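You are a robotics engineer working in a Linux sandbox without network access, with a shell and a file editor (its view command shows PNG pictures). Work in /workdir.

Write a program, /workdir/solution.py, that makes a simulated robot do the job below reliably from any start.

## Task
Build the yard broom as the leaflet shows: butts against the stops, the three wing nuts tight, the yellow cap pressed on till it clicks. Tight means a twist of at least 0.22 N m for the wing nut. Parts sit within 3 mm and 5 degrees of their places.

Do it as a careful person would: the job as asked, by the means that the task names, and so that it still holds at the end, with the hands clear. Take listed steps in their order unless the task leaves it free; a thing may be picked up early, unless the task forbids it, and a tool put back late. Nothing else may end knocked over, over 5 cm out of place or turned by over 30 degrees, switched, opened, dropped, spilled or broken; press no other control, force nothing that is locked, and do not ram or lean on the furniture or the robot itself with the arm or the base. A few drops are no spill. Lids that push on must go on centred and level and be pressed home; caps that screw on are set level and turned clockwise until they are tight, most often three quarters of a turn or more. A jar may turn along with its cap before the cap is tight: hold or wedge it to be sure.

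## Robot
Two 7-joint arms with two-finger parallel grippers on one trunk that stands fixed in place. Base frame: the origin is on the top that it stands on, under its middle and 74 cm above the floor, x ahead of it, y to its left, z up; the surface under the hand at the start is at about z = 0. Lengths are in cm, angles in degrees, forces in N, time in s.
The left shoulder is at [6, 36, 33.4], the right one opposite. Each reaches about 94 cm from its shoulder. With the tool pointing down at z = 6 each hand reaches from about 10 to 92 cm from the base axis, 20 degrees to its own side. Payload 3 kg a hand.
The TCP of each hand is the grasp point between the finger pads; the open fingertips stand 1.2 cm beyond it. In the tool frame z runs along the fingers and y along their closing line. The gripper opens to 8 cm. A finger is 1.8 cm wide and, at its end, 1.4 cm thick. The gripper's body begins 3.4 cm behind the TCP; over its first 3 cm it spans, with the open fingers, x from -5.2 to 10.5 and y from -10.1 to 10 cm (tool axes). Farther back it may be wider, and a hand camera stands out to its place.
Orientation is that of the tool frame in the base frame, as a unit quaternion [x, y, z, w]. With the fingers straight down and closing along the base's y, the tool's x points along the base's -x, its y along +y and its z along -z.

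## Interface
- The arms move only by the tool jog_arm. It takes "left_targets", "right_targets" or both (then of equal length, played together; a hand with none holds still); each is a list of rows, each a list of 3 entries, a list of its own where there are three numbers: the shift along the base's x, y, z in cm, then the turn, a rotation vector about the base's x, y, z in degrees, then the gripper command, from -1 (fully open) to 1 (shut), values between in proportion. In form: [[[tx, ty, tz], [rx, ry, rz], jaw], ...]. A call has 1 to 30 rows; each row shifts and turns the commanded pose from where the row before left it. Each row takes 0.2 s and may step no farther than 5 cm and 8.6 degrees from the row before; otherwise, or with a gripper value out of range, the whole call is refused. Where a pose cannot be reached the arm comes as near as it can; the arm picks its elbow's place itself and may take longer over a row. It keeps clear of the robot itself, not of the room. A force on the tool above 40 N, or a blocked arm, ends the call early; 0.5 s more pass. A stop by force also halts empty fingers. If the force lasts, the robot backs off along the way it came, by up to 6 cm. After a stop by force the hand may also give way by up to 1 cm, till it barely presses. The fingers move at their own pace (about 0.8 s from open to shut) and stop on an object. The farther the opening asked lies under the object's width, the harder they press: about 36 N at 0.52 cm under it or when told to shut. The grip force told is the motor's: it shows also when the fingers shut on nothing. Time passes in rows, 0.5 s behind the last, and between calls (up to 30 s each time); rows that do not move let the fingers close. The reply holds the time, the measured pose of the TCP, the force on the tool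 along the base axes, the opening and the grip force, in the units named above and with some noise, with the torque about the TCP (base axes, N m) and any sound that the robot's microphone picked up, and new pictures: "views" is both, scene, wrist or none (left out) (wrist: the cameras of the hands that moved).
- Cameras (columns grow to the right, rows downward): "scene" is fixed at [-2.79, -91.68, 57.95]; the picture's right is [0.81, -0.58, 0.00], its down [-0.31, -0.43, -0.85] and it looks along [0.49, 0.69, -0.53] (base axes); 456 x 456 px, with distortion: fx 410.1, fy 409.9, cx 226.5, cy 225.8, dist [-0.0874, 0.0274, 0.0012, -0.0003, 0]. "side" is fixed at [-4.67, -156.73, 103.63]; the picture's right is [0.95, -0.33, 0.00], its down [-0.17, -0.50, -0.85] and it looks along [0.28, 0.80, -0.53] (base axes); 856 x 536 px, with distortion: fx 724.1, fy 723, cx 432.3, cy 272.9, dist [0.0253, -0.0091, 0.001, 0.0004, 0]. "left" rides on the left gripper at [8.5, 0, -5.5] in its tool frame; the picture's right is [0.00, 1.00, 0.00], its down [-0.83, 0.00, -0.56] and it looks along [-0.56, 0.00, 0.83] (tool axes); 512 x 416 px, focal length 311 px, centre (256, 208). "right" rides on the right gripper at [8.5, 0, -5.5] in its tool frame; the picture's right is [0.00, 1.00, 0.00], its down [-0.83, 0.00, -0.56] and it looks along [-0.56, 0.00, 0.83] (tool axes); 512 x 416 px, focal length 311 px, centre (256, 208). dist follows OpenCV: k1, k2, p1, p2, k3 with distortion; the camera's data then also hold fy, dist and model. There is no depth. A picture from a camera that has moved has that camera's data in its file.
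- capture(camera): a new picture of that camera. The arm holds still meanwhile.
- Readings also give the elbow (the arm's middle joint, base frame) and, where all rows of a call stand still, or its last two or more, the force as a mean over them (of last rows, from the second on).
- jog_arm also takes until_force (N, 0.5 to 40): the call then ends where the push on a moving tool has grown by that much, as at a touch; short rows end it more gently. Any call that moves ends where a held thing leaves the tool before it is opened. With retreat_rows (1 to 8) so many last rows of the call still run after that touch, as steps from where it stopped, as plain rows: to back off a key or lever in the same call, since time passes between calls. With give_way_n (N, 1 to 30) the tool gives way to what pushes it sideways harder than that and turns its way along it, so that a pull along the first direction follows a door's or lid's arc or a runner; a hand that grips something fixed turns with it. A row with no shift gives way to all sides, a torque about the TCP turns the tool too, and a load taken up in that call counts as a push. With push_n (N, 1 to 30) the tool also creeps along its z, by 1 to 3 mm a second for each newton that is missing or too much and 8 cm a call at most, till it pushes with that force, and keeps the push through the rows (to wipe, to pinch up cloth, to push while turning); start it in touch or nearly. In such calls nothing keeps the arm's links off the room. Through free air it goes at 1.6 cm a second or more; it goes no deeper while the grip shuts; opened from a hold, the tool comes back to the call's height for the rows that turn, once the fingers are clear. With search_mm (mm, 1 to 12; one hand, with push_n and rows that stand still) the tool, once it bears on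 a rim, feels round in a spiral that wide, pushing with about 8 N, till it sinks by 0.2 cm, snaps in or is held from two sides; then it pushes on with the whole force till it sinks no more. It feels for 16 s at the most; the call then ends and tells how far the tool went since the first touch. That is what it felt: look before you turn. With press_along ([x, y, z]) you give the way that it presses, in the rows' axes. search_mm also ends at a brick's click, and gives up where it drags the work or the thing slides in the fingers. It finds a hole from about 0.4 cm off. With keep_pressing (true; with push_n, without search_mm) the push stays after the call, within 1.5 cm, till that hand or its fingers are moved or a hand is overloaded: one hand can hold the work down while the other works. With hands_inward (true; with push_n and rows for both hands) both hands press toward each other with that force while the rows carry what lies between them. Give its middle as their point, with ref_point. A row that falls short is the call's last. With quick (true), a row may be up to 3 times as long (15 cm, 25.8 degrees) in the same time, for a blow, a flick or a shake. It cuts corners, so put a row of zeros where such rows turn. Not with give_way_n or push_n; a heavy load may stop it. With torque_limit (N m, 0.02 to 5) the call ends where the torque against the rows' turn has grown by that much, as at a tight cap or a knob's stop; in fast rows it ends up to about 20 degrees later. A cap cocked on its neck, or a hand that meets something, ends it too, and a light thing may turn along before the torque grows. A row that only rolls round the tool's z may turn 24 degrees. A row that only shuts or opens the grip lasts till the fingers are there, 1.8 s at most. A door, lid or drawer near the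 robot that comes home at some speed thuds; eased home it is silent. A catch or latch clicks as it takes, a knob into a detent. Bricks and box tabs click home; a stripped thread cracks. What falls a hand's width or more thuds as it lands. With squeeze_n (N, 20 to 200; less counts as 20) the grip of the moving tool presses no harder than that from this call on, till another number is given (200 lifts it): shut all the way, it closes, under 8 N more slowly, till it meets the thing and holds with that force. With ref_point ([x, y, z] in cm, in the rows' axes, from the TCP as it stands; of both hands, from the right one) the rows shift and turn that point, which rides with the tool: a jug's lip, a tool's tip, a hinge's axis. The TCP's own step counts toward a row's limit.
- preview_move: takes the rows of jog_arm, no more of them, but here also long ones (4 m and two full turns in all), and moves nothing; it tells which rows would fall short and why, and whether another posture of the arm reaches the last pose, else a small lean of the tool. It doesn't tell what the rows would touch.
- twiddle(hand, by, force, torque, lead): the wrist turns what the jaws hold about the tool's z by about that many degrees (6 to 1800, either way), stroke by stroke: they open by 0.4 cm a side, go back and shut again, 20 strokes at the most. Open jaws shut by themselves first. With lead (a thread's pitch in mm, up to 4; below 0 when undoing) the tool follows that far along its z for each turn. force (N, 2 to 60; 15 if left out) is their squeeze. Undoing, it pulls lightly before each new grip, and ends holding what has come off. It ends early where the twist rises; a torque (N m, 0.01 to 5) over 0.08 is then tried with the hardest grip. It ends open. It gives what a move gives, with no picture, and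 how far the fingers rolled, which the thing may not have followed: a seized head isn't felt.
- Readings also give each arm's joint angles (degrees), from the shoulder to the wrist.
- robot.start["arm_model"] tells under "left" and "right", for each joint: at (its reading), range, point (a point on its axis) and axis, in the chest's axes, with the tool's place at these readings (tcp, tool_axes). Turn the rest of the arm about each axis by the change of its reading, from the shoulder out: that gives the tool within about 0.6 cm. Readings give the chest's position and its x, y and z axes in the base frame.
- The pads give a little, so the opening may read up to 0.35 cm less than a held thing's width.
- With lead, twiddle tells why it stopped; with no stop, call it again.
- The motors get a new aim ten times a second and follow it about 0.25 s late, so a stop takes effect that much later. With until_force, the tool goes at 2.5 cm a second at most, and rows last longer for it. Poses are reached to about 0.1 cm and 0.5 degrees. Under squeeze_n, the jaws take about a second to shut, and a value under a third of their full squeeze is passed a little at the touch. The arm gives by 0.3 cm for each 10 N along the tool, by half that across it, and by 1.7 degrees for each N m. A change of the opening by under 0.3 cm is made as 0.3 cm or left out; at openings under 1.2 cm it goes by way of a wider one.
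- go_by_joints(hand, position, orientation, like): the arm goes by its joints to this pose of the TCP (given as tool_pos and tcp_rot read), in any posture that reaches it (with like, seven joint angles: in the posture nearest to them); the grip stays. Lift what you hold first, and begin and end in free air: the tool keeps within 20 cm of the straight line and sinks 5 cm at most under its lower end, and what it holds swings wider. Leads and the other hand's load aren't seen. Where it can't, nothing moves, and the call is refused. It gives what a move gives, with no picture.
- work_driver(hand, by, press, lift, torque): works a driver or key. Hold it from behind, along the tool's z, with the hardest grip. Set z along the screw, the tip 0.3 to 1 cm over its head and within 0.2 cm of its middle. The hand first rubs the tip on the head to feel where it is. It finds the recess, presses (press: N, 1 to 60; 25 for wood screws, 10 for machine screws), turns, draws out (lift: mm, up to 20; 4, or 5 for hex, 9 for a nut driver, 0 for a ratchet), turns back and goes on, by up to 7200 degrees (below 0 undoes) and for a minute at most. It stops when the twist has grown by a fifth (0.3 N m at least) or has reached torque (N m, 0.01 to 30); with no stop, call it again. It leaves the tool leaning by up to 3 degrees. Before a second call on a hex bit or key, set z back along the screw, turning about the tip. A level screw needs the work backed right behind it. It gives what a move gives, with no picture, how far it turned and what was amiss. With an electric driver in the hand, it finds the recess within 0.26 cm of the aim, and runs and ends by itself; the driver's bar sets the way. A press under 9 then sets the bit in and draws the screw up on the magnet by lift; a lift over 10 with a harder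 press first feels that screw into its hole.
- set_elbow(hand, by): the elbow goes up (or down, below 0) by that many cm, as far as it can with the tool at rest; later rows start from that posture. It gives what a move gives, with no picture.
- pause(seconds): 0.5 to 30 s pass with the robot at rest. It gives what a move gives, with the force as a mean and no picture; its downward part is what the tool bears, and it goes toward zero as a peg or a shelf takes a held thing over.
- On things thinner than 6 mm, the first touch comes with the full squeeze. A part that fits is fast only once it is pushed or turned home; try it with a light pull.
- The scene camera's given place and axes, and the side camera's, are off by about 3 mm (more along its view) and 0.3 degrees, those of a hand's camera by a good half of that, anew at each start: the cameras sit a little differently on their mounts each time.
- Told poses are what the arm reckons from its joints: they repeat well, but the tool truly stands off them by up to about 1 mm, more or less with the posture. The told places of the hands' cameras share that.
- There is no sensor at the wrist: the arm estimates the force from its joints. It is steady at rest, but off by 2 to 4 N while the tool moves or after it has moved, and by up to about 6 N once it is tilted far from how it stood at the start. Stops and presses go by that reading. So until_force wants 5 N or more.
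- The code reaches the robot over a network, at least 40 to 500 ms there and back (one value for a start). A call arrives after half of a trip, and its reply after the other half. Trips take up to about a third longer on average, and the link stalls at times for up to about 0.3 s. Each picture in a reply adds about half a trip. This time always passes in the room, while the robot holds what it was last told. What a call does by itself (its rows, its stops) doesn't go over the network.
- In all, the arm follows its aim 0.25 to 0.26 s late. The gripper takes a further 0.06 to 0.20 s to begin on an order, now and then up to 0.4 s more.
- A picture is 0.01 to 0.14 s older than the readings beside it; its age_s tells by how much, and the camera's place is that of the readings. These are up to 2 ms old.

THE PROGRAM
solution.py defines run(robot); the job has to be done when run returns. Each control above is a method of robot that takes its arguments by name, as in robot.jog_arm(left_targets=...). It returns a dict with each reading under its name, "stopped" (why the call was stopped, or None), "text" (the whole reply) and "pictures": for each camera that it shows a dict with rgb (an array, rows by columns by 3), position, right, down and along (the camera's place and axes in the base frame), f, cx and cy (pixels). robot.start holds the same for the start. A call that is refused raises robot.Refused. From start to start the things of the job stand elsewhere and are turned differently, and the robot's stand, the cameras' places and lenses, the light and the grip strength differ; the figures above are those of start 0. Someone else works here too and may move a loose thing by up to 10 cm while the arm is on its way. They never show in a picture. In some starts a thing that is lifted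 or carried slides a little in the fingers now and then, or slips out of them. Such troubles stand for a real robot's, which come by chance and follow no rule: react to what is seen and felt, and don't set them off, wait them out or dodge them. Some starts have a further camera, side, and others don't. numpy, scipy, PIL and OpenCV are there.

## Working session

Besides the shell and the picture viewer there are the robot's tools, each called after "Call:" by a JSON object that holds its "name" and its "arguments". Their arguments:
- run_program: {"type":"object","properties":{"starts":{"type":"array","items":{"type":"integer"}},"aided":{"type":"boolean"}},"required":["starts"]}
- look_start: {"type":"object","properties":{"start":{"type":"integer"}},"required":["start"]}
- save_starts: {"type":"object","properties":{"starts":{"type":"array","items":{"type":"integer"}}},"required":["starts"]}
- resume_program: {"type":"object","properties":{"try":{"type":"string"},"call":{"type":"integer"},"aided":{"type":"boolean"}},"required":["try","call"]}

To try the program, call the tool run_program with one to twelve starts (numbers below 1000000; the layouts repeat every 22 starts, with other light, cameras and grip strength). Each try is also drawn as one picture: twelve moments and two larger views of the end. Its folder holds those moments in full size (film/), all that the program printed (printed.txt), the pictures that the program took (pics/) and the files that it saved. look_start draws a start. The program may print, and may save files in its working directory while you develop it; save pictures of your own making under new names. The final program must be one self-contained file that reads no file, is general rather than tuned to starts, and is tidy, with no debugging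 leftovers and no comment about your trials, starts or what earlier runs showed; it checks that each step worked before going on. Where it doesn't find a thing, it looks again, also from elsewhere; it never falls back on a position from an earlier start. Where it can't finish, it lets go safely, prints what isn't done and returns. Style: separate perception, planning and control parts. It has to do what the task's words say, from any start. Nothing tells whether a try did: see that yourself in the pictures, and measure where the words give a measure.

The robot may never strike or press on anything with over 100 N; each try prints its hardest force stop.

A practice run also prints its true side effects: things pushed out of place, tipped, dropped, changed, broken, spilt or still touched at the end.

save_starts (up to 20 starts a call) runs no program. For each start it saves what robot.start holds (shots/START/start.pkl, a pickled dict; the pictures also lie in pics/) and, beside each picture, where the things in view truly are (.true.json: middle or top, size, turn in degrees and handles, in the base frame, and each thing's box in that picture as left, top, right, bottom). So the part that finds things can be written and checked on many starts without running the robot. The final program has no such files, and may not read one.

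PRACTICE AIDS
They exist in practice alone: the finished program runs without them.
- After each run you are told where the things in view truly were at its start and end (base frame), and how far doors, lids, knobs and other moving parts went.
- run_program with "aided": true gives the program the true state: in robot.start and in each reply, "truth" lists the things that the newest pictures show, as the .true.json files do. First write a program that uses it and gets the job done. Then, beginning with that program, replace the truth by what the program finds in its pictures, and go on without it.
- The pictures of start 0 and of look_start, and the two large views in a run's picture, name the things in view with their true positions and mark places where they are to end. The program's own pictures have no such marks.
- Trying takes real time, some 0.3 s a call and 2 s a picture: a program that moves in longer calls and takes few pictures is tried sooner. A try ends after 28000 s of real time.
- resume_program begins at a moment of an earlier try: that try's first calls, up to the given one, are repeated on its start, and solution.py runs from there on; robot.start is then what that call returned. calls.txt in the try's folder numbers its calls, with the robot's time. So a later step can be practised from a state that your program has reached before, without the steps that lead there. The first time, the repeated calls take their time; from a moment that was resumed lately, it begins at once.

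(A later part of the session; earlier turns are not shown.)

```bash
cd /workdir && sed -n 520,1040p src/p40*.py
```

```text
        self.parts = []
        self.fixtures = [Thing(ARM_BASE, Pose(arm.shoulder * (1, 1, 0))) for arm in arms]
        self.fixtures += [Thing(POLE, Pose()), Thing(WALL, Pose((87.5, 0, 0)))]
        self.site = self.planned = None
        self.barriers, self.refused, self.caution, self.dragging = {}, [], CAUTION, False

    def furnish(self, tray, leaflet, wall, tips):
        """Note the fixtures. The table beyond the bundles' tips is left to the other work."""
        self.parts = []
        self.fixtures[4:] = [Thing(TRAY, tray), Thing(LEAFLET, leaflet @ Pose(R=turn(-LEAFLET_LEAN * EY))),
                             Thing(WALL, Pose.flat(0, wall, 0, 90)), Thing(OTHER_WORK, Pose((tips - 3.5) * EY))]
        for arm, other in zip(self.arms, self.arms[::-1]):
            arm.wall = wall
            arm.parking = self.parking_stance(arm)
            self.barriers[other] = arm.barrier(arm.parking)

    def all(self, kind):
        return [thing for thing in self.parts + self.fixtures if thing.kind is kind]

    def loose(self, kind):
        return [thing for thing in self.all(kind) if not thing.seat]

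    def fitted(self, kind):
        return [thing for thing in self.all(kind) if thing.seat]

    def one(self, kind):
        return self.all(kind)[0]

    def head(self):
        """The part by which the broom's place is seen."""
        return (self.fitted(COVER) or self.all(SHELL))[0]

    def free_seats(self, kind):
        return [seat for seat in kind.seats
                if all(np.linalg.norm((seat.p - thing.seat.p)[:2]) > 1.0 for thing in self.fitted(kind))]

    def team(self):
        """The arm that works at the handle's end, and the one that works at the head meanwhile."""
        first = int(np.argmax(self.team_comforts(self.site.R[None], self.site.p[None])))
        return self.arms[first], self.arms[1 - first]

    def steadying(self, kind):
        """The arm and the grasp by which the broom can be held: by the cover's knob, the end of the handle, or the grip."""
        arm, fixed = self.team()[kind is COVER], Obstacles(self.fixtures)
        grasps = (kind.grasps(self.site) if kind is not HANDLE else
                  [Grasp(tool_pose((x, 0, FINGERTIP - 0.65), yaw), 2 * SPIGOT_RADIUS, 3.6) for x in (29, 26, 23) for yaw in (180, 0)])
        for grasp in grasps:
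            if self.allows(arm, self.site @ kind.seats[0] @ grasp.tool, grasp.opening, fixed):
                return arm, grasp._replace(peek=0.0)
        self.refused.clear()
        raise Trouble(f"the broom cannot be held by its {kind.name}")

    def straddling(self):
        """The arm and the grasp whose fingers stand either side of the handle. It leans back to leave room at the head."""
        arm, handle = self.team()[0], self.one(HANDLE)
        opening = 2 * SPIGOT_RADIUS + 1.1
        for (yaw, pitch), x in itertools.product(((180, 22), (0, -25), (180, 12), (180, 0), (0, 0)), (30, 27, 24)):
            tool = tool_pose((x, 0, lowest_corner(pitch) - 0.65), yaw, pitch)
            if self.allows(arm, handle.pose @ tool, opening, self.obstacles(handle)):
                return arm, Grasp(tool, 2 * SPIGOT_RADIUS, opening)
        return self.steadying(HANDLE)

    def way_back(self, slack):
        """A slide by the cover's knob to where the broom was to be built, if it is this far off and that place is free."""
        ends, cover, fixed = np.outer((-30, 35), EX), self.one(COVER), Obstacles(self.fixtures)
        if (not cover.seat or np.linalg.norm(self.site(ends) - self.planned(ends), axis=1).max() < slack
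                or self.in_the_way(moved(self.planned, balls(HEAD_ROOM.solids + FAN_ROOM.solids + LANE_ROOM.solids)), 0.0)):
            return None
        target = self.planned @ cover.seat
        picks = self.picks(cover, cover.pose, without=[thing for thing in self.parts if thing.seat])
        ways = [Transfer(cover, arm, grasp, target) for arm, grasp in picks
                if self.allows(arm, target @ grasp.tool, grasp.opening, fixed)]
        return min(ways, key=lambda way: way.grasp.cost, default=None)

    def swing_handle(self, angle):
        """The handle, with all that is on it, has been seen at this angle to the head."""
        swung = Pose.flat(*STUDS[2], angle) @ Pose(-STUDS[2])
        for thing in self.fitted(HANDLE) + self.fitted(GRIP) + self.fitted(CAP):
            self.correct(thing, self.site @ swung @ thing.kind.seats[0])

    def seat_at(self, kind, pose):
        """The free seat, if any, into which a thing at this pose has fallen when its turn had come."""
        earlier = STEPS[:[step[0] for step in STEPS].index(kind)]
        if kind is SHELL or any(self.loose(step[0]) for step in earlier):
            return None
        if kind in (GRIP, CAP):
            return self.seat_on_handle(kind, pose)
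        return next((seat for seat in self.free_seats(kind) if lies_at(kind, pose, self.site @ seat)), None)

    def seat_on_handle(self, kind, pose):
        """The seat of a grip or cap that is seen at this pose, if it has been started on the handle."""
        handle = self.one(HANDLE).pose
        ends = handle.inv()(pose(np.outer((0, GRIP_LENGTH if kind is GRIP else CAP_BODY), EX)))
        started = np.abs(ends[:, 1:]).max() < 1.2 and ends[:, 0].min() < HANDLE_LENGTH - 0.3
        return self.site.inv() @ handle @ Pose(ends[:, 0].min() * EX) if started else None

    def turners(self, seat):
        """The arms that can give a nut in this seat half a turn at a stroke, the one with most ease first."""
        fixed, spot = Obstacles(self.fixtures), self.site(seat.p + NUT_GRIP * EZ)
        arms = [arm for arm in self.arms if all(self.allows(arm, tool_pose(spot, arm.mid_yaw(spot) + yaw), WING_CLEARANCE, fixed)
                                                for yaw in range(-90, 91, 30))]
        return sorted(arms, key=lambda arm: -min(arm.comfort(spot), 5.0))

    def team_comforts(self, axes, origins):
        """Per arm at the handle's end and per pose of the shell: how well within reach the work of both arms lies."""
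        ends = [np.min([arm.comfort(axes @ (x * EX) + origins) for x in (27, 34, 41)], axis=0) + 1.5 for arm in self.arms]
        heads = [np.min([arm.comfort(axes @ stud + origins) for stud in STUDS], axis=0) + 1.0 for arm in self.arms]
        return np.minimum(ends, heads[::-1])

    def obstacles(self, *but, also=()):
        return Obstacles([thing for thing in [*self.parts, *self.fixtures, *also] if thing not in but])

    def rooms(self, kind):
        """The rooms that the broom comes to fill before a thing of this kind is fitted.

        Till the shell is in place, bundles may lie where the fan will be.
        """
        last = 0 if kind is BUNDLE and self.loose(SHELL) else [step[0] for step in STEPS].index(kind)
        return [Thing(room, self.site) for room in {room.name: room for _, _, room in STEPS[:last + 1]}.values()]

    def set_site(self, pose):
        """The shell is to lie here, or lies here with all that is fitted to it."""
        self.site = pose
        for thing in self.parts:
            if thing.seat:
                thing.pose = pose @ thing.seat

    def correct(self, thing, pose):
        """A part of the broom has been seen at this pose; from now on it moves with the broom from there."""
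        thing.pose, thing.seat = pose, self.site.inv() @ pose

    def floor(self, spot):
        """The height of what a small thing at this spot would lie on."""
        plates = ((self.one(TRAY), rectangle(*TRAY_HALF), TRAY_TOP), (self.one(COVER), OUTLINE, COVER_THICK))
        tops = [thing.pose.p[2] + top for thing, outline, top in plates if within(outline, thing.pose.inv()(spot))]
        if self.fitted(BUNDLE) and Obstacles(self.fitted(BUNDLE)).clearances(np.array([spot]))[0] < 0.5:
            tops.append(2.5)
        return max(tops, default=0.0)

    def floors(self, spot):
        """The heights on which a small thing near this spot may lie. A nut may have fallen on its stud."""
        on_stud = self.fitted(WASHER) and np.linalg.norm((self.site(STUDS) - spot)[:, :2], axis=1).min() < 1.5
        return {self.floor(spot + 1.5 * level(yaw)) for yaw in range(0, 360, 45)} | ({THREAD_START} if on_stud else set())

    def vacant(self, points):
        """Which of these points lie on no known thing but the tray."""
        leaflet = self.one(LEAFLET)
        local = leaflet.pose.inv()(points * (1, 1, 0))
        known = Obstacles([t for t in self.parts + self.fixtures if not t.lost and t.kind not in (TRAY, LEAFLET)])
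        return (known.clearances(points) > 0.7) & ((local[:, 0] < -0.5) | (np.abs(local[:, 1]) > LEAFLET_HALF + 2))

    def is_new(self, kind, pose):
        """Whether a thing at this pose is none of those of its kind whose places are known."""
        places = [(other.middle, other.pose.p) for other in self.all(kind) if not other.lost]
        if kind is BUNDLE:
            return all(np.linalg.norm(np.cross(np.subtract(ends, pose.p), pose.R[:, 0]), axis=1).max() > 1.2
                       or np.linalg.norm(ends[1] - pose.p) > 6.0 for ends in places)
        return all(np.linalg.norm((middle - pose(middle_of(kind)))[:2]) > 1.3 for middle, _ in places)

    def in_the_way(self, body, margin):
        return Obstacles([thing for thing in self.parts if not thing.seat]).near(body, margin)

    def site_costs(self, axes, origins):
        """Per pose of the shell: how strained the arms are there, and how much must go by way of the table."""
        def comfort(point):
            return np.array([arm.comfort(axes @ point + origins) for arm in self.arms])

        knob, fan = KNOB_X * EX, [slot(number)(15 * EX) for number in (0, 7)]
        errands = [(self.one(BAR).middle, knob, 3.0), (self.one(COVER).pose(knob), knob, 1.5),
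                   (self.one(HANDLE).pose(11 * EX), 12 * EX, 0.5)]
        errands += [(bundle.pose(15 * EX), np.mean(fan, axis=0), 0.7) for bundle in self.all(BUNDLE)]
        errands += [(washer.middle, stud, 0.7) for washer in self.all(WASHER) for stud in STUDS]
        costs = sum(cost * np.all(np.minimum(comfort(place), [[arm.comfort(source)] for arm in self.arms]) < 0.5, axis=0)
                    for source, place, cost in errands)
        alone = np.min([comfort(place).max(0) for place in (*fan, *STUDS, 12 * EX)], axis=0)
        together = self.team_comforts(axes, origins).max(0)
        return costs - 2 * np.minimum(alone, 3) - np.minimum(together, 3) + 50 * (np.minimum(alone, together) < 0)

    def roomy_sites(self):
        """The axes and origins of the shell's poses at which the broom and the hands keep clear of the fixtures."""
        fixed, axes, origins = Obstacles(self.fixtures), [], []
        spots = GRID[(GRID[:, 0] > 20) & (GRID[:, 0] < 64) & (GRID[:, 1] % 2 == 0)]
        rooms = [(fixed.clearances(GRID, z), balls([solid._replace(high=(*solid.high[:2], solid.low[2]))
                                                    for room in kinds for solid in room.solids], 3.0))
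                 for z, kinds in ((1.0, (TAIL_ROOM, TIPS_ROOM, LANE_ROOM, FAN_ROOM, HEAD_ROOM)), (7.0, (HAND_ROOM,)))]
        for yaw in range(2, 360, 4):
            free = spots
            for clearances, body in rooms:
                for points in np.array_split(moved(Pose.flat(0, 0, 0, yaw), body), 8):
                    free = free[np.all(clearances[grid_cells(free[:, None] + points[:, :2])] > 0.9, axis=1)]
            axes += [turn(yaw * EZ)] * len(free)
            origins += [(*spot, 0.0) for spot in free]
        return np.reshape(axes, (-1, 3, 3)), np.reshape(origins, (-1, 3))

    def likely_sites(self, count):
        """Poses for the shell, well apart, that leave room for the broom; each with its cost, best first."""
        axes, origins = self.roomy_sites()
        costs = self.site_costs(axes, origins)
        loose = Obstacles([thing for thing in self.parts if thing.kind is not SHELL])
        head, rest = balls(HEAD_ROOM.solids, 2.5), balls(FAN_ROOM.solids + LANE_ROOM.solids + TAIL_ROOM.solids, 2.5)
        found, fixed, tail = [], Obstacles(self.fixtures), balls(TAIL_ROOM.solids, 3.0)
        for number in np.argsort(costs)[:min(1500, np.sum(costs < 40))]:
            pose = Pose(origins[number], axes[number])
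            cost = sum(2.0 if thing.kind is BUNDLE else 1.0 for thing in loose.near(moved(pose, head), 1.0))
            cost += 1.5 * (3.0 - fixed.gaps(moved(pose, tail), 3.0).min())
            found.append((costs[number] + cost + 0.3 * len(loose.near(moved(pose, rest), 0.5)), pose))
        sites = []
        for cost, pose in sorted(found, key=lambda site: site[0]):
            if all(np.linalg.norm(pose(STUDS) - other(STUDS), axis=1).max() > 4.0 for _, other in sites):
                sites.append((cost, pose))
        return sites[:count]

    def rehearse(self, site):
        """Play the whole job through in thought; tell how much has to go by way of the table."""
        shop, cost = copy.copy(self), 0.0
        shop.parts, shop.site = [copy.copy(thing) for thing in self.parts], site
        if not all([shop.steadying(HANDLE), shop.steadying(COVER), *(shop.team()[1] in shop.turners(s) for s in NUT.seats[::6])]):
            raise Trouble("the nuts are out of reach")
        for _ in range(MOST_MOVES):
            way = shop.next_move()
            if way is None:
                return cost
            way.thing.seat = way.seat
            way.thing.pose = way.target if way.seat else way.thing.kind.rest(way.target)
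            cost += 0 if way.seat else 8.0 if way.grasp.opening == 0 else 3.0 if way.thing.kind in (WASHER, BAR) else 0.6
            if cost > 45:
                break
            log('   ', way.thing.kind.name, way.arm.side, 'IN' if way.seat else way.thing.middle[:2])
        raise Trouble("the plan leads nowhere")

    def choose_site(self):
        """The best of the first few likely sites at which the whole job can be done."""
        workable = []
        for cost, site in self.likely_sites(12):
            try:
                workable.append((cost + self.rehearse(site), site))
                log('site', fp(site), round(cost, 1), round(workable[-1][0], 1))
            except Trouble as trouble:
                log('site', fp(site), round(cost, 1), trouble)
                continue
            if len(workable) == 3:
                break
        if not workable:
            raise Trouble("there is no room to build the broom")
        self.site = self.planned = min(workable, key=lambda choice: choice[0])[1]

    def parking_stance(self, arm):
        """High up and drawn in, turned away from the other arm, as far as the wall lets hand and elbow."""
        walls, pinch = Obstacles(self.all(WALL)), np.clip(27 - arm.wall + arm.shoulder[1], 0, 10)
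        for yaw in np.sign(arm.shoulder[1]) * np.arange(50, -31, -10):
            stance = np.r_[arm.shoulder[:2] + (32 + pinch) * level(yaw)[:2], 42 - 0.6 * pinch, yaw, 0, 0]
            if not walls.near(moved(stance_pose(stance), gripper_balls(8.0)), 6.0):
< truncated lines 253-299 >
... one of these seats."""
        grasps = [grasp for grasp in thing.kind.grasps(self.site @ seats[0]) if grasp.exact]
        return [arm for arm in self.arms if any(self.fittings(thing, [(arm, grasp) for grasp in grasps], seats))]

    def deliveries(self, thing, seats):
        """The ways to bring a thing to one of these seats, best first."""
        return sorted(self.fittings(thing, self.picks(thing, thing.pose, exact=True), seats), key=self.effort)

    def parkings(self, thing, picks, takers):
        """Ways to set a thing down clear of all else and of the broom, best within reach of one of the takers."""
        others = self.obstacles(thing)
        room = np.min([others.clearances(GRID) - 1.6, Obstacles(self.rooms(thing.kind)).clearances(GRID) - 2.0,
                       GRID[:, 0] - 12.0, 78.0 - GRID[:, 0]], axis=0)
        spots = GRID[(room > 0) & np.all(GRID % 2 == 0, axis=1)]
        spots = np.column_stack([spots, np.zeros(len(spots))])
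        reach = np.max([arm.comfort(spots) for arm in takers], axis=0)
        base = np.linalg.norm(spots - thing.middle, axis=1) / 10 - np.minimum(reach, 0) * 2 - np.minimum(reach, 8) / 3
        body, choices = balls(thing.kind.solids, 2.5), []
        for number, (arm, grasp) in enumerate(picks[:12]):
            for spin in range(-180, 180, 15):
                tool = tool_pose((0, 0, 0), arm.stance(thing.pose @ grasp.tool)[3] + spin, grasp.put)
                target = tool @ grasp.tool.inv()
                height = 0.08 - min(lowest(moved(target, body)), -lowest_corner(grasp.put))
                target = target.shifted(height * EZ - target(middle_of(thing.kind)) * (1, 1, 0))
                tool, footprint = target @ grasp.tool, moved(target, body)
                need = footprint[:, 3] + 6.0 * (footprint[:, 2] > 6)
                spare = np.min(room[grid_cells(spots[:, None, :2] + footprint[:, :2])] - need, axis=1)
                free = spots[spare > 0]
                if not len(free):
                    continue
                stances = arm.stance(tool) + np.column_stack([free, np.zeros_like(free)])
                ease = np.minimum(arm.eases(stances), arm.eases(raised(stances, LIFT)))
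                costs = ((base - np.minimum(spare, 5.0 if thing.kind is NUT else 2.5))[spare > 0] + grasp.cost + number / 4
                         + abs(spin) / 60 - np.minimum(ease, 4) / 2 + 1000 * (ease <= 0))
                for rank in range(8):
                    best = np.argmin(costs)
                    if costs[best] < 500:
                        choices.append((costs[best] + rank, arm, grasp, target.shifted(free[best])))
                    costs[np.linalg.norm(free - free[best], axis=1) < 5.0] += 1000
        for _, arm, grasp, target in sorted(choices, key=lambda choice: choice[0]):
            if self.allows(arm, target @ grasp.tool, grasp.opening, others):
                yield Transfer(thing, arm, grasp, target)

    def side_step(self, thing, seats=None):
        """A move of a thing to where it can be fitted from, or at least nearer to that; None if there is none.

        Without seats it must go in any case, and any place will do from which it can be taken again.
        """
        wanted, rooms = seats or self.free_seats(thing.kind), self.rooms(thing.kind)
        takers = self.fitters(thing, wanted) or self.arms
        picks = sorted(self.picks(thing, thing.pose), key=lambda pick: self.effort(Transfer(thing, *pick, thing.pose)))

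        def merit(pose):
            if any(self.fittings(thing, self.picks(thing, pose, exact=True, also=rooms), wanted)):
                return 3
            retakes = self.picks(thing, pose, also=rooms, under=LAST_RESORT + 1)
            arms = [arm for arm, grasp in retakes if grasp.cost < LAST_RESORT]
            return bool(arms) + any(arm in takers for arm in arms) or 0.5 * bool(retakes)

        best = (merit(thing.pose) if seats else 0, None)
        for count, way in enumerate(itertools.islice(self.parkings(thing, picks, takers) if picks else (), 150)):
            best = max(best, (merit(thing.kind.rest(way.target)), way), key=lambda choice: choice[0])
            if best[0] == 3 or best[1] and (count > 60 or way.grasp.cost >= LAST_RESORT and best[0] == 2):
                break
        return best[1]

    def drag(self, thing):
        """A pull of a thing, under the shut fingers, to where it can be taken or has more room; None if there is none."""
        others, body, middle = self.obstacles(thing), thing.body, thing.middle
        gaps = others.gaps(body, 2.0)
        top = np.max((body[:, 2] + body[:, 3])[np.linalg.norm((body[:, :3] - middle)[:, :2], axis=1) < 1.6])
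        tools = [tool_pose((*middle[:2], top), yaw, pitch) @ Pose((-0.9 * np.sign(pitch), aside, -FINGERTIP))
                 for aside in (0, 0.8, -0.8) for pitch in (0, -20, 20) for yaw in thing.pose.yaw + np.arange(90, 450, 30)]
        touches = [(arm, tool) for tool in tools for arm in self.arms if self.allows(arm, tool, 0.0, others)]
        merits = []
        for yaw, length in itertools.product(thing.pose.yaw + np.arange(0, 360, 30), (2.0, 4.0, 7.0)) if touches else ():
            shift = length * level(yaw)
            steps = [body + (*share * shift, 0) for share in np.linspace(0.2, 1, 5)]
            if np.all(others.gaps(np.vstack(steps), 2.0) > np.minimum(gaps, 0.2) - 0.15):
                costs = [grasp.cost for _, grasp in self.picks(thing, thing.pose.shifted(shift))]
                merits.append((np.sum(others.gaps(steps[-1], 2.0) - gaps) + 10 - min(costs, default=60) / 6 - length / 5, shift))
        for merit, shift in sorted(merits, key=lambda choice: -choice[0]):
            for arm, tool in touches[:24] if merit > 0 else ():
                if all(self.allows(arm, tool.shifted(share * shift), 0.0, others) for share in (0.5, 1)):
                    return Transfer(thing, arm, Grasp(thing.pose.inv() @ tool, 0.0, 0.0, touch=True), thing.pose.shifted(shift))

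    def rolling(self, handle):
        """A stroke of the shut fingers across the handle that rolls its hole toward the top; None if there is no room."""
        others = self.obstacles(handle)
        aside = HANDLE_RADIUS * np.radians(np.clip(handle.roll, -70, 70)) + 0.2 * np.sign(handle.roll)
        shift = aside * handle.pose.R[:, 1]
        for x, yaw, arm in itertools.product((15, 12.5, 17.5), (90, -90), self.arms):
            tool = tool_pose((x, -aside / 4, HANDLE_RADIUS + FINGERTIP), yaw)
            if (not others.near(handle.body + (*shift, 0), 0.1)
                    and all(self.allows(arm, (handle.pose @ tool).shifted(share * shift), 0.0, others) for share in (0, 1))):
                return Transfer(handle, arm, Grasp(tool, 0.0, 0.0, touch=True), handle.pose.shifted(shift))
        return None

    def make_way(self, things, seats=None):
        """A side step of one of these things or, failing that, of a thing that keeps the hands from one; at last a drag."""
        blockers = (other for thing in things for other in self.parts if other is not thing and not other.seat
                    and len(self.picks(thing, thing.pose, without=[other])) > len(self.picks(thing, thing.pose)))
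        stuck = [thing for thing in things if self.dragging and not self.picks(thing, thing.pose)]
        neighbours = (other for thing in stuck for other in self.in_the_way(thing.body, 2.0) if other is not thing)
        for way in itertools.chain((self.side_step(thing, seats) for thing in things), map(self.side_step, blockers),
                                   map(self.drag, itertools.chain(stuck, neighbours))):
            if way:
                return way
        raise Trouble(f"the {things[0].kind.name} cannot be moved")

    def next_bundle(self):
        """A move toward filling the groove that has least in its way, best with a bundle that is in the way."""
        body = balls(BUNDLE.solids)
        blocked = {seat: self.in_the_way(moved(self.site @ seat, body), 2.0) for seat in self.free_seats(BUNDLE)}
        seat = min(blocked, key=lambda s: len(blocked[s]) - 0.9 * any(thing.kind is BUNDLE for thing in blocked[s]))
        bundles = sorted([thing for thing in blocked[seat] if thing.kind is BUNDLE] or self.loose(BUNDLE),
                         key=lambda bundle: -sum(bundle in things for things in blocked.values()))
        if any(thing is not bundles[0] for thing in blocked[seat]):
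            return self.make_way([t for t in blocked[seat] if t.kind is not BUNDLE] or bundles[::-1])
        ways = (way for bundle in bundles for way in self.deliveries(bundle, [seat]))
        return next(ways, None) or self.make_way(bundles, [seat])

    def hemmed_in(self):
        """The parts that can be taken now, but not once the broom has grown beside them."""
        for thing in self.parts:
            rooms = self.rooms(thing.kind) if thing.kind in (WASHER, NUT, GRIP, CAP) else self.rooms(SHELL)
            if (thing.kind is not SHELL and Obstacles(rooms).near(thing.body, 10.0) and self.picks(thing, thing.pose)
                    and not self.picks(thing, thing.pose, also=rooms)):
                yield thing

    def next_part(self, kind, room):
        """A move toward filling the seat of this kind that the fewest loose parts can get to."""
        blockers = [t for t in self.in_the_way(moved(self.site, balls(room.solids)), 1.0) if t.kind is not kind]
        if blockers:
            return self.make_way(blockers)
        if kind is HANDLE and abs(self.one(HANDLE).roll) > MOST_ROLL:
            return self.rolling(self.one(HANDLE)) or self.make_way(self.loose(HANDLE))
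        if kind is SHELL:
            for way in filter(None, map(self.side_step, self.hemmed_in())):
                return way
        groups = [list(seats) for _, seats in itertools.groupby(self.free_seats(kind), lambda seat: tuple(seat.p))]
        seats, ways = min(((seats, [way for thing in self.loose(kind) for way in self.deliveries(thing, seats)])
                           for seats in groups), key=lambda choice: len({way.thing for way in choice[1]}))
        if not ways:
            return self.make_way(self.loose(kind), seats)
        return min(ways, key=self.effort)

    def next_move(self):
        """The transfer that the job calls for next; None when all is fitted. The means grow bolder till there is one."""
        for self.caution, self.dragging in ((CAUTION, False), (DARING, False), (DARING, True)):
            try:
                return self.plan_move()
            except Trouble:
                if self.dragging:
                    self.refused.clear()
                    raise

    def plan_move(self):
        """A standing grip is laid down early, lest it be knocked over; else the leaflet sets the order."""
        grip = self.one(GRIP)
        if is_upright(grip.pose, 0) and self.picks(grip, grip.pose, under=LAST_RESORT):
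            way = self.side_step(grip)
            if way and way.grasp.cost < LAST_RESORT:
                return way
        for kind, _, room in STEPS:
            if self.loose(kind):
                return self.next_bundle() if kind is BUNDLE else self.next_part(kind, room)
        return None

    def routes(self, arm, start, goal, opening, load, obstacles, barrier):
        """Ways from one stance to another, clear of the obstacles and the other arm: up, across, by a hub if need be, down.

        A way may come as near to a thing as its ends do. A tool that leans far may be righted before it rises.
        """
        bodies = ([] if load is None else [load]) + [gripper_balls(round(opening, 1))]
        first_gap, last_gap = (gap_between(arm.bulk(end), barrier) - 0.3 for end in (start, goal))
        leeway = min(CAUTION, first_gap, max(last_gap, DARING - 1.0))
        margins = [np.minimum(obstacles.gaps(moved(stance_pose(start), body), 0.9),
                              np.maximum(obstacles.gaps(moved(stance_pose(goal), body), 0.9), 0.1)) - 0.1 for body in bodies]
        floors = [min(lowest(moved(stance_pose(start), body)) - 0.1, 0.5) for body in bodies]
        arm_margins = obstacles.arm_gaps(arm, start) * 1.1

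        def clear(stances):
            stances = np.vstack([between(a, b, 2.5, 6.0) for a, b in zip([start, *stances], stances)])
            if (arm.ease(stances) < min(0.0, arm.ease(start) - 1.0) or not arm.passes(stances, barrier, leeway)
                    or np.any(obstacles.arm_gaps(arm, stances) < arm_margins)):
                return False
            axes = stance_axes(stances)
            for body, margin, floor in zip(bodies, margins, floors):
                points = (body[:, :3] @ axes.transpose(0, 2, 1) + stances[:, None, :3]).reshape(-1, 3)
                swept = np.column_stack([points, np.tile(body[:, 3], len(stances))])
                if (lowest(swept) < floor or np.any(obstacles.gaps(swept, 0.9) < margin)
                        or body is load and gap_between(swept, barrier[:len(arm.HAND_BULK)]) < 2.0):
                    return False
            return True

        first, last = (end * (1, 1, 1, 1, 0, 0) for end in (start, goal))
        crossings = [[start, goal], [start, first, last, goal]]
        for x, y in itertools.product(range(30, 62, 6), range(-48, 84, 8)):
            turns = [np.array([x, y, 0, yaw, 0, 0]) for yaw in (start[3], (start[3] + goal[3]) / 2, goal[3])]
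            crossings += [[start, turns[1], goal], [start, *turns[::2], goal], [start, first, *turns[::2], last, goal]]
        rises = {0, 3, 7, 12, 20, 30, abs(start[2] - goal[2])}
        choices = [(min(rise, 14) + rise / 10 + 3 * len(way) + np.linalg.norm(np.diff(np.array(way)[:, :2], axis=0), axis=1).sum(),
                    rise, way) for way in crossings for rise in rises]
        for _, rise, way in sorted(choices, key=lambda choice: choice[0])[:900]:
            way = np.array(way)
            way[:, 2] = np.maximum(way[:, 2], min(start[2], goal[2]) + rise)
            righted = [[first, way[0] * (1, 1, 1, 1, 0, 0), *way[1:]]] * int(abs(start[4]) > 25)
            yield from ([*stances, goal] for stances in filter(clear, [way, *righted]))

    def lookouts(self):
        """Spots from over which the whole of the work's part of the table can be seen."""
        first, last = self.one(OTHER_WORK).pose.p[1] + 12, self.all(WALL)[-1].pose.p[1] - 18
        return np.array(list(itertools.product((30, 54), np.linspace(first, last, 5))))

    def viewpoints(self, arm, eye, near):
        """Stances that put the hand camera at this place, looking down; those like a given stance first."""
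        tools = [tool_pose(eye, near[3] + yaw, -20) @ Pose(-CAMERA_MOUNT.p) for yaw in range(0, 360, 20)]
        obstacles = self.obstacles()
        stances = [arm.stance(tool) for tool in tools
                   if self.allows(arm, tool, 8.0, obstacles) and not obstacles.near(moved(tool, gripper_balls(8.0)), 1.5)]
        return sorted(stances, key=lambda s: abs(s[3] - near[3]) / 30 - min(arm.ease(s), 4.0))
```

```bash
cd /workdir && sed -n 770,822p src/p40*.py; cat dev/roll.py; cat dev/full.py; cat dev/hooks.py | head -90
```

```text
            stance = np.r_[arm.shoulder[:2] + (32 + pinch) * level(yaw)[:2], 42 - 0.6 * pinch, yaw, 0, 0]
            if not walls.near(moved(stance_pose(stance), gripper_balls(8.0)), 6.0):
                break
        return stance

    def allows(self, arm, tool, opening, obstacles, peek=0.0):
        """Whether the arm can come down to this tool pose from above."""
        if tool.R[2, 2] > -0.3 or np.linalg.norm((tool.p - arm.shoulder)[:2]) > 90:
            return False
        stance, hand = arm.stance(tool), gripper_balls(round(opening, 1))
        body, above = moved(tool, hand), [backed(stance, HOVER), backed(stance, HOVER, peek)]
        way = np.array([stance, raised(stance, LIFT), *above])
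        return (lowest(body) > -0.05 and arm.ease(way) > 0 and not obstacles.near(body, 0.1)
                and not any(other is arm and np.all(np.abs(stance - failed) < (2, 2, 10, 12, 5, 5)) for other, failed in self.refused)
                and not obstacles.arm_gaps(arm, way).any() and arm.passes(way, self.barriers[arm], self.caution)
                and not any(obstacles.near(moved(stance_pose(up), hand), 0.9) for up in above))

    def failures_at(self, spot):
        return sum(np.linalg.norm((stance[:3] - spot)[:2]) < 1.5 for _, stance in self.refused)

    def picks(self, thing, pose, exact=False, without=(), also=(), under=np.inf):
        """The arms and grasps, under a cost, by which a thing at this pose can be taken, were some things gone or others there."""
        obstacles = self.obstacles(thing, *without, also=also)
        askew = thing.kind not in (GRIP, CAP) and not is_level(pose) or thing.kind in (GRIP, CAP) and abs(pose.R[2, 0]) > 0.09
        if exact and askew or obstacles.pin(moved(pose, balls(thing.kind.solids))):
            return []
        if isinstance(pose, Spot):
            grasps = [] if exact or self.failures_at(pose.p) > 1 else blind_grasps(thing.kind, pose, obstacles)
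        else:
            grasps = thing.kind.grasps(pose)
        grasps = [grasp._replace(peek=grasp.peek * exact) for grasp in grasps if grasp.cost < under and (grasp.exact or not exact)]
        return [(arm, grasp) for grasp in grasps for arm in self.arms
                if self.allows(arm, pose @ grasp.tool, grasp.opening, obstacles, grasp.peek)
                and not obstacles.near(moved(pose @ grasp.tool, gripper_balls(round(grasp.width, 1))), 0.0)]

    def effort(self, way):
        """What a transfer costs: a poor grasp, much turning, a strained arm."""
        start, goal = (way.arm.stance(end @ way.grasp.tool) for end in (way.thing.pose, way.target))
        return way.grasp.cost + abs(goal[3] - start[3]) / 60 - min(way.arm.ease([start, goal]), 6.0)

    def fittings(self, thing, picks, seats):
        """The transfers by which these picks go on into these seats."""
        fixed = Obstacles(self.fixtures)
        arms = self.turners(seats[0]) if thing.kind is NUT else self.team()[:1] if thing.kind in (GRIP, CAP) else self.arms
        return (Transfer(thing, arm, grasp, self.site @ seat, seat) for arm, grasp in picks if arm in arms
                for seat in seats if self.allows(arm, self.site @ seat @ grasp.tool, grasp.opening, fixed))

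    def fitters(self, thing, seats):
        """The arms that can put a thing in one of these seats."""
        grasps = [grasp for grasp in thing.kind.grasps(self.site @ seats[0]) if grasp.exact]
        return [arm for arm in self.arms if any(self.fittings(thing, [(arm, grasp) for grasp in grasps], seats))]

    def deliveries(self, thing, seats):
def run(robot):
    job = Job(Spy(robot)); shop = job.shop
    try:
        Workshop.choose_site = lambda s: setattr(s, 'site', Pose((0, 0, 0)))
        job.take_stock()
        handle = shop.one(HANDLE)
        shop.site = Pose((300, 0, 0)); shop.rooms = lambda kind: [Thing(HEAD_ROOM, shop.site)]
        way = next(shop.parkings(handle, shop.picks(handle, handle.pose), shop.arms[:1]), None)
        if way: job.transfer(way)
        def measure():
            arm, grasp = shop.picks(handle, handle.pose, exact=True)[0]
            hand = job.hand(arm); hand.opening = 4.0
            job.bring(hand, backed(arm.stance(handle.pose @ grasp.tool), HOVER, grasp.peek))
            view = hand.look(); before = handle.pose
            job.refit(handle, view); _, roll = on_its_hole(handle.pose, view)
            log('MEASURED', round(roll), 'aside', round(float(before.inv()(handle.pose(12 * EX))[1]), 2), 'view', view.n)
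            return hand
        hand = measure()
        for yaw, length, push in ((0, 1.0, 6), (0, -1.0, 6), (0, 2.0, 6), (0, -2.0, 6), (0, 3.8, 6), (0, -3.8, 6), (90, 3.4, 4), (90, -3.4, 4), (90, 1.0, 4)):
            tool = tool_pose((14, -length / 4, HANDLE_RADIUS + FINGERTIP), yaw)
            job.reach_for(hand, handle, Grasp(tool, 0.0, 0.0, touch=True))
            log('STROKE', yaw, length, push)
            hand.jog([hand.row()] * 4, push_n=push)
            for _ in range(3):
                hand.jog([hand.row(handle.pose.R[:, 1] * length / 18)] * 6, push_n=push)
            hand.withdraw()
            hand = measure()
    except Exception: traceback.print_exc(file=_log)
_run = run
MOST_TROUBLES = 6
def run(robot):
    job, t0 = Job(Spy(robot)), time.time()
    guarded(job, until=lambda: time.time() - t0 > 60 * 150)
    try: job.stand_down()
    except Exception: traceback.print_exc(file=_log); print('STAND DOWN FAILED')
    if job.undone(): print(job.undone())
    log('END', job.undone(), 'cpu', round(time.process_time()), 'wall min', round((time.time() - t0) / 60))


# ---------------- dev hooks (not in the final program) ----------------
import sys, pickle, time, os, traceback
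np.set_printoptions(precision=2, suppress=True, linewidth=220)
_log = open('log.txt', 'w', buffering=1)
_out, _t0 = sys.stdout, time.time()
def log(*a): print(*a, file=_log)
def fp(p): return f'({p.p[0]:.2f},{p.p[1]:.2f},{p.p[2]:.2f} y{p.yaw:.1f} t{np.degrees(np.arcsin(np.clip(p.R[2,0],-1,1))):.1f},{np.degrees(np.arcsin(np.clip(p.R[2,1],-1,1))):.1f})'
def swivel(r, h):
    sh = np.array([6, 36 if h == 'left' else -36, 33.4]); z = Rotation.from_quat(r[h + '_tcp_rot']).as_matrix()[:, 2]
    hub = np.array(r[h + '_tool_pos']) - 20.7 * z - sh
    return float(np.cross(EZ, unit(hub * (1, 1, 0))) @ (np.array(r[h + '_elbow']) - sh))
class Spy:
    def __init__(s, robot, n0=0): s.r = robot; s.n = n0; s.start = robot.start; s.Refused = robot.Refused
    def __getattr__(s, name):
        f = getattr(s.r, name)
        def call(**kw):
            r = f(**kw); s.n += 1; s.last = r
            hs = [h for h in ('left', 'right') if h + '_targets' in kw or kw.get('hand') == h]
            opts = {k: v for k, v in kw.items() if not k.endswith('_targets')}
            if name == 'preview_move':
                short = [r.get(h + ' hand would fall short') for h in hs]
                if any(short): log(f'  #{s.n} preview', hs, str(short)[:160])
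                return r
            t = ''
            for h in hs:
                q = Rotation.from_matrix(Rotation.from_quat(r[h + '_tcp_rot']).as_matrix() * (-1, 1, -1)).as_euler('ZYX', degrees=True) * (1, -1, 1)
                t += f" {h[0].upper()}{len(kw.get(h + '_targets', []))} {np.array(r[h + '_tool_pos'])} {np.round(q, 1)} F{np.array(r[h + '_wrist_force'])} Mz{r[h + '_moment'][2]} w{r[h + '_width']} e{swivel(r, h):.0f}"
            extra = {k: v for k, v in r.items() if not k.startswith(('left', 'right', 'chest')) and k not in ('text', 'clock', 'pictures', 'stopped', 'truth')}
            log(f"  #{s.n} {r['clock']:.1f}{'' if name == 'jog_arm' else ' ' + name}{t}", opts or '', r['stopped'] or '', extra or '')
            return r
        return call
_views = []
_look = Hand.look
def _spy_look(self):
    v = _look(self); v.n = self.robot.n
    P = dict(self.reply['pictures'][self.side]); P['rgb'] = np.asarray(P['rgb'], np.uint8)
    P.update(hand=self.side, width=self.width, offset=(self.camera.offset.p, self.camera.offset.R), gains=self.camera.gains, truth=self.reply.get('truth'))
    if SAVE_VIEWS: pickle.dump(P, open(f'v{v.n:04d}.pkl', 'wb'))
    return v
SAVE_VIEWS = True
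Hand.look = _spy_look
KINDS = {k.name: k for k in list(globals().values()) if isinstance(k, Kind)}
class _P(pickle.Pickler):
    def persistent_id(s, o):
        if isinstance(o, Kind): return ('kind', o.name)
        if isinstance(o, Spy): return ('robot',)
        if isinstance(o, type) and o.__name__ in globals() and globals()[o.__name__] is o and o.__module__ == Pose.__module__: return ('class', o.__name__)
def save_state(job, name):
    rep = {h: h.reply for h in job.hands}
    for h in job.hands: h.reply = None
    _P(open(f'ck_{name}.pkl', 'wb')).dump(job)
    for h in job.hands: h.reply = rep[h]
    log(f'== checkpoint {name} at call {job.hands[0].robot.n}')
    open('ck.txt', 'a').write(f'{name} {job.hands[0].robot.n}\n')
def load_state(robot, run, name):
    n = [int(l.split()[1]) for l in open(f'/workdir/runs/{run}/ck.txt') if l.split()[0] == name][-1]
    spy = Spy(robot, n)
    class U(pickle.Unpickler):
        def persistent_load(s, pid): return KINDS[pid[1]] if pid[0] == 'kind' else spy if pid[0] == 'robot' else globals()[pid[1]]
    job = U(open(f'/workdir/runs/{run}/ck_{name}.pkl', 'rb')).load()
    for h in job.hands: h.read(robot.start)
    return job
_survey = Handler.survey
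def _spy_survey(self, tour):
    pics = []; _pic = Hand.picture
    def pic(h):
        P = _pic(h); Q = dict(P); Q['rgb'] = np.asarray(Q['rgb'], np.uint8); Q.update(hand=h.side, width=h.width); pics.append(Q); return P
    Hand.picture = pic
    try: return _survey(self, tour)
    finally:
        Hand.picture = _pic
        k0 = len([f for f in os.listdir('.') if f.startswith('sv')])
        for k, Q in enumerate(pics): pickle.dump(Q, open(f'sv{k0 + k}.pkl', 'wb'))
Handler.survey = _spy_survey
def dump_shop(w, name='shop.pkl'):
    pickle.dump(([(t.kind.name, t.pose.p, t.pose.R) for t in w.parts], [(t.kind.name, t.pose.p, t.pose.R) for t in w.fixtures]), open(name, 'wb'))
def checkpoint(job):
    save_state(job, f'p{job.progress():g}'); log('cpu', round(time.process_time()), 'wall', round((time.time() - _t0) / 60))
def guarded(job, **kw):
    try: job.work(**kw); print('done' if not job.undone() else 'paused')
    except Exception:
        traceback.print_exc(file=_log); print('FAILED', traceback.format_exc()[-250:]); save_state(job, 'fail')
```

```bash
cd /workdir && grep -n "def on_its_hole" -A28 src/p30*.py; grep -n "def find_handles" -A22 src/p30*.py; grep -n "def good" -A8 src/p*.py;  grep -n "def fit_fallen" -A22 src/p*.py; grep -n "^TROUBLE\|^END\|^found\|^gauged\|^NEXT" runs/044_start86/log.txt | cut -c1-200
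```

```text
205:def on_its_hole(handle, view):
206-    """A handle's pose slid along to where its hole shows, and how far it lies rolled; on its side, if the hole does not show."""
207-    disc, ring = (arc((HANDLE_HOLE, 0, HANDLE_FLAT), radius, 12, "").points for radius in (0.2, 0.5))
208-    slides, rolls = np.arange(-1.5, 1.51, 0.05), np.arange(-62, 63, 2)
209-    points = np.array([np.vstack([disc, ring]) @ turn(roll * EX).T for roll in rolls]) + slides[:, None, None, None] * EX
210-    shades = np.log(view.sample(view.cue("light"), view.project(handle(points))) + 6)
211-    contrasts = np.sort(shades[..., 12:])[..., :4].mean(-1) - shades[..., :12].mean(-1)
212-    if contrasts.max() < 0.35:
213-        return handle, 90.0
214-    slide, roll = ndimage.center_of_mass(np.maximum(contrasts - 0.8 * contrasts.max(), 0))
215-    return handle @ Pose((slides[0] + 0.05 * slide) * EX), rolls[0] + 2.0 * roll
216-
217-
218-def grip_contrast(pose, views):
219-    """How much darker a grip at this pose is than what lies beside it, as a logarithm."""
220-    contrasts = []
221-    for view in views:
222-        side = eye_axes(pose.p, pose.R[:, 0], view.eye.p)[1]
223-        pixels = view.project(pose(np.outer(np.arange(1, 11), EX)) + np.outer((-0.8, 0, 0.8, -2.1, 2.1), side)[:, None])
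224-        shades = np.log(view.sample(view.cue("light"), pixels) + 6)[:, view.shows(pixels).all(0)]
225-        contrasts.extend(shades[3:].mean(0) - np.median(shades[:3], axis=0))
226-    return np.median(contrasts) if contrasts else 0.0
227-
228-
229-def find_grips(views):
230-    """A standing grip is dark at every height over one spot; a lying one is a dark strip."""
231-    layers, fits = [TopView(views, z) for z in (GRIP_RADIUS, 4.0, 6.5, 9.5)], []
232-    for colour in ("black", "dusky"):
233-        top, dark = layers[0], sum(layer.evidence(colour) for layer in layers) / len(layers)
196:def find_handles(views):
197-    stencil = [("brown", rectangle(16.3, 0.9), rectangle(18.0, 2.6))]
198-    guesses = [guess @ Pose(-HANDLE_LENGTH / 2 * EX)
199-               for guess in TopView(views, HANDLE_RADIUS).matches(stencil, range(0, 180, 3), 0.4, 18)[:2]]
200-    guesses += [half_turned(guess, HANDLE_LENGTH) for guess in guesses]
201-    fits = [fit_lying(handle_shape, guess, views, HANDLE_LENGTH / 2 * EX) for guess in guesses]
202-    return good([fit._replace(share=0.75 * fit.share + 0.25 * fit.ends) for fit in fits], 0.48)[:1]
203-
204-
205-def on_its_hole(handle, view):
206-    """A handle's pose slid along to where its hole shows, and how far it lies rolled; on its side, if the hole does not show."""
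207-    disc, ring = (arc((HANDLE_HOLE, 0, HANDLE_FLAT), radius, 12, "").points for radius in (0.2, 0.5))
208-    slides, rolls = np.arange(-1.5, 1.51, 0.05), np.arange(-62, 63, 2)
209-    points = np.array([np.vstack([disc, ring]) @ turn(roll * EX).T for roll in rolls]) + slides[:, None, None, None] * EX
210-    shades = np.log(view.sample(view.cue("light"), view.project(handle(points))) + 6)
211-    contrasts = np.sort(shades[..., 12:])[..., :4].mean(-1) - shades[..., :12].mean(-1)
212-    if contrasts.max() < 0.35:
213-        return handle, 90.0
214-    slide, roll = ndimage.center_of_mass(np.maximum(contrasts - 0.8 * contrasts.max(), 0))
215-    return handle @ Pose((slides[0] + 0.05 * slide) * EX), rolls[0] + 2.0 * roll
216-
217-
218-def grip_contrast(pose, views):
src/p30_find.py:62:def good(fits, share):
src/p30_find.py-63-    """The poses of the fits that meet this share of their edges, best first."""
src/p30_find.py-64-    return [fit.pose for fit in sorted(fits, key=lambda fit: -fit.share) if fit.share > share]
src/p30_find.py-65-
src/p30_find.py-66-
src/p30_find.py-67-def half_turned(pose, length=0.0):
src/p30_find.py-68-    """The pose end for end, of a thing that reaches this far along its x."""
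src/p30_find.py-69-    return pose @ Pose.flat(length, 0, 0, 180)
src/p30_find.py-70-
src/p30_find.py:94:def fit_fallen(shape, guess, views, middle):
src/p30_find.py-95-    """The best fit, with its height and tilt left free, of a thing that may lie on top of others."""
src/p30_find.py-96-    centre = guess(middle)
src/p30_find.py-97-    toward = views[-1].eye.p - centre
src/p30_find.py-98-    lifts = np.outer((0.0, 1.0, 2.0, 3.2), toward / toward[2])
src/p30_find.py-99-    return max((fit_pose(shape, guess.shifted(lift), views, FALLEN, (12, 8, 5, 3, 2, 1.5), Pose(centre + lift, guess.R))
src/p30_find.py-100-                for lift in lifts), key=lambda fit: fit.share)
src/p30_find.py-101-
src/p30_find.py-102-
src/p30_find.py-103-def fit_lying(shape, guess, views, middle=(0, 0, 0), slack=ON_TABLE):
src/p30_find.py-104-    """The fit of a thing that lies flat or else, where that fits far better, on top of other things."""
src/p30_find.py-105-    flat = fit_pose(shape, guess, views, slack)
src/p30_find.py-106-    if flat.share > 0.65 or len(views) > 3:
src/p30_find.py-107-        return flat
src/p30_find.py-108-    return max(flat, fit_fallen(shape, guess, views, middle), key=lambda fit: fit.share + 0.12 * (fit is flat))
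src/p30_find.py-109-
src/p30_find.py-110-
src/p30_find.py-111-def within(corners, points):
src/p30_find.py-112-    """Which of these points lie in a convex polygon whose corners run anticlockwise."""
src/p30_find.py-113-    sides, offsets = np.roll(corners, -1, axis=0) - corners, np.asarray(points)[..., None, :2] - corners
src/p30_find.py-114-    return np.all(sides[:, 0] * offsets[..., 1] > sides[:, 1] * offsets[..., 0], axis=-1)
src/p30_find.py-115-
src/p30_find.py-116-
246:NEXT grip left aside [ 58.52  23.32   9.   -15.    26.     0.  ] [ 26.91  71.68   3.79  30.   -48.     0.  ] (19.42,67.36,1.31 y30.0 t16.0,14.4)
263:NEXT handle left aside [37.19 26.87  1.49  3.55 -0.    0.  ] [29.11 66.21  1.58 63.55 -0.    0.  ] (21.98,51.88,1.28 y63.5 t0.0,0.0)
268:TROUBLE the handle is not where it was
298:found handle (52.16,32.75,1.20 y87.1 t0.0,0.0)
303:gauged (52.16,32.75,1.20 y87.1 t0.0,0.0) -> (51.97,33.87,2.14 y88.0 t-0.4,0.0) 0.31
304:NEXT shell left IN [ 31.01  43.75   2.01  26.11 -10.     0.  ] [ 39.83  28.49   2.02 -86.   -10.     0.  ] (40.00,26.00,0.00 y94.0 t0.0,0.0)
323:found shell (40.05,25.92,1.51 y93.9 t-10.9,0.0)
329:gauged (40.05,25.92,1.51 y93.9 t-10.9,0.0) -> (40.04,25.90,1.50 y93.9 t-11.0,0.1) 0.96
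330:TROUBLE the shell is not where the broom is to be built
345:NEXT shell left aside [ 39.86  28.52   2.94 -86.06  10.99  -0.09] [ 29.87  59.89   2.   -86.06  -0.     0.  ] (30.03,57.59,0.08 y93.9 t0.0,0.0)
362:NEXT shell left IN [ 29.89  59.87   1.93 -85.81  -0.     0.  ] [ 39.84  28.29   1.92 -86.    -0.     0.  ] (40.00,26.00,0.00 y94.0 t0.0,0.0)
385:found shell (40.03,25.97,1.49 y94.0 t-10.9,-0.2)
390:gauged (40.03,25.97,1.49 y94.0 t-10.9,-0.2) -> (40.02,25.97,1.47 y94.0 t-11.1,0.2) 0.91
391:TROUBLE the shell is not where the broom is to be built
406:NEXT shell left aside [ 39.84  28.59   2.92 -86.03  11.06  -0.17] [ 29.87  59.89   2.   -86.03  -0.     0.  ] (30.03,57.59,0.08 y94.0 t0.0,0.0)
423:NEXT shell left IN [ 29.83  59.91   1.92 -85.52  -0.     0.  ] [ 39.84  28.29   1.92 -86.    -0.     0.  ] (40.00,26.00,0.00 y94.0 t0.0,0.0)
445:found shell (40.08,26.03,1.49 y93.6 t-10.8,-0.1)
450:gauged (40.08,26.03,1.49 y93.6 t-10.8,-0.1) -> (40.04,25.98,1.48 y93.7 t-10.9,-0.0) 0.96
451:TROUBLE the shell is not where the broom is to be built
466:NEXT shell left aside [ 39.87  28.6    2.93 -86.33  10.89   0.03] [ 29.88  59.89   2.   -86.33  -0.     0.  ] (30.03,57.59,0.08 y93.7 t0.0,0.0)
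483:NEXT shell left IN [ 29.84  59.98   1.92 -86.34  -0.     0.  ] [ 39.84  28.29   1.92 -86.    -0.     0.  ] (40.00,26.00,0.00 y94.0 t0.0,0.0)
505:found shell (40.12,25.98,1.52 y93.8 t-10.8,-0.2)
510:gauged (40.12,25.98,1.52 y93.8 t-10.8,-0.2) -> (40.12,25.97,1.49 y93.8 t-10.9,0.1) 0.96
511:TROUBLE the shell is not where the broom is to be built
526:NEXT shell left aside [ 39.94  28.59   2.94 -86.22  10.9   -0.06] [ 29.88  59.89   2.   -86.22  -0.     0.  ] (30.03,57.59,0.08 y93.8 t0.0,0.0)
542:NEXT shell left IN [ 29.96  59.88   1.92 -86.42  -0.     0.  ] [ 39.84  28.29   1.92 -86.    -0.     0.  ] (40.00,26.00,0.00 y94.0 t0.0,0.0)
565:found shell (40.09,25.98,1.47 y93.6 t-10.9,-0.1)
570:gauged (40.09,25.98,1.47 y93.6 t-10.9,-0.1) -> (40.07,25.97,1.47 y93.6 t-10.9,0.0) 0.96
571:TROUBLE the shell is not where the broom is to be built
608:END ['1 shell to fit', '8 bundle to fit', '1 clamp bar to fit', '1 handle to fit', '1 cover to fit', '3 washer to fit', '3 wing nut to fit', '1 grip to fit', '1 cap to fit', 'butts to bring to the
```

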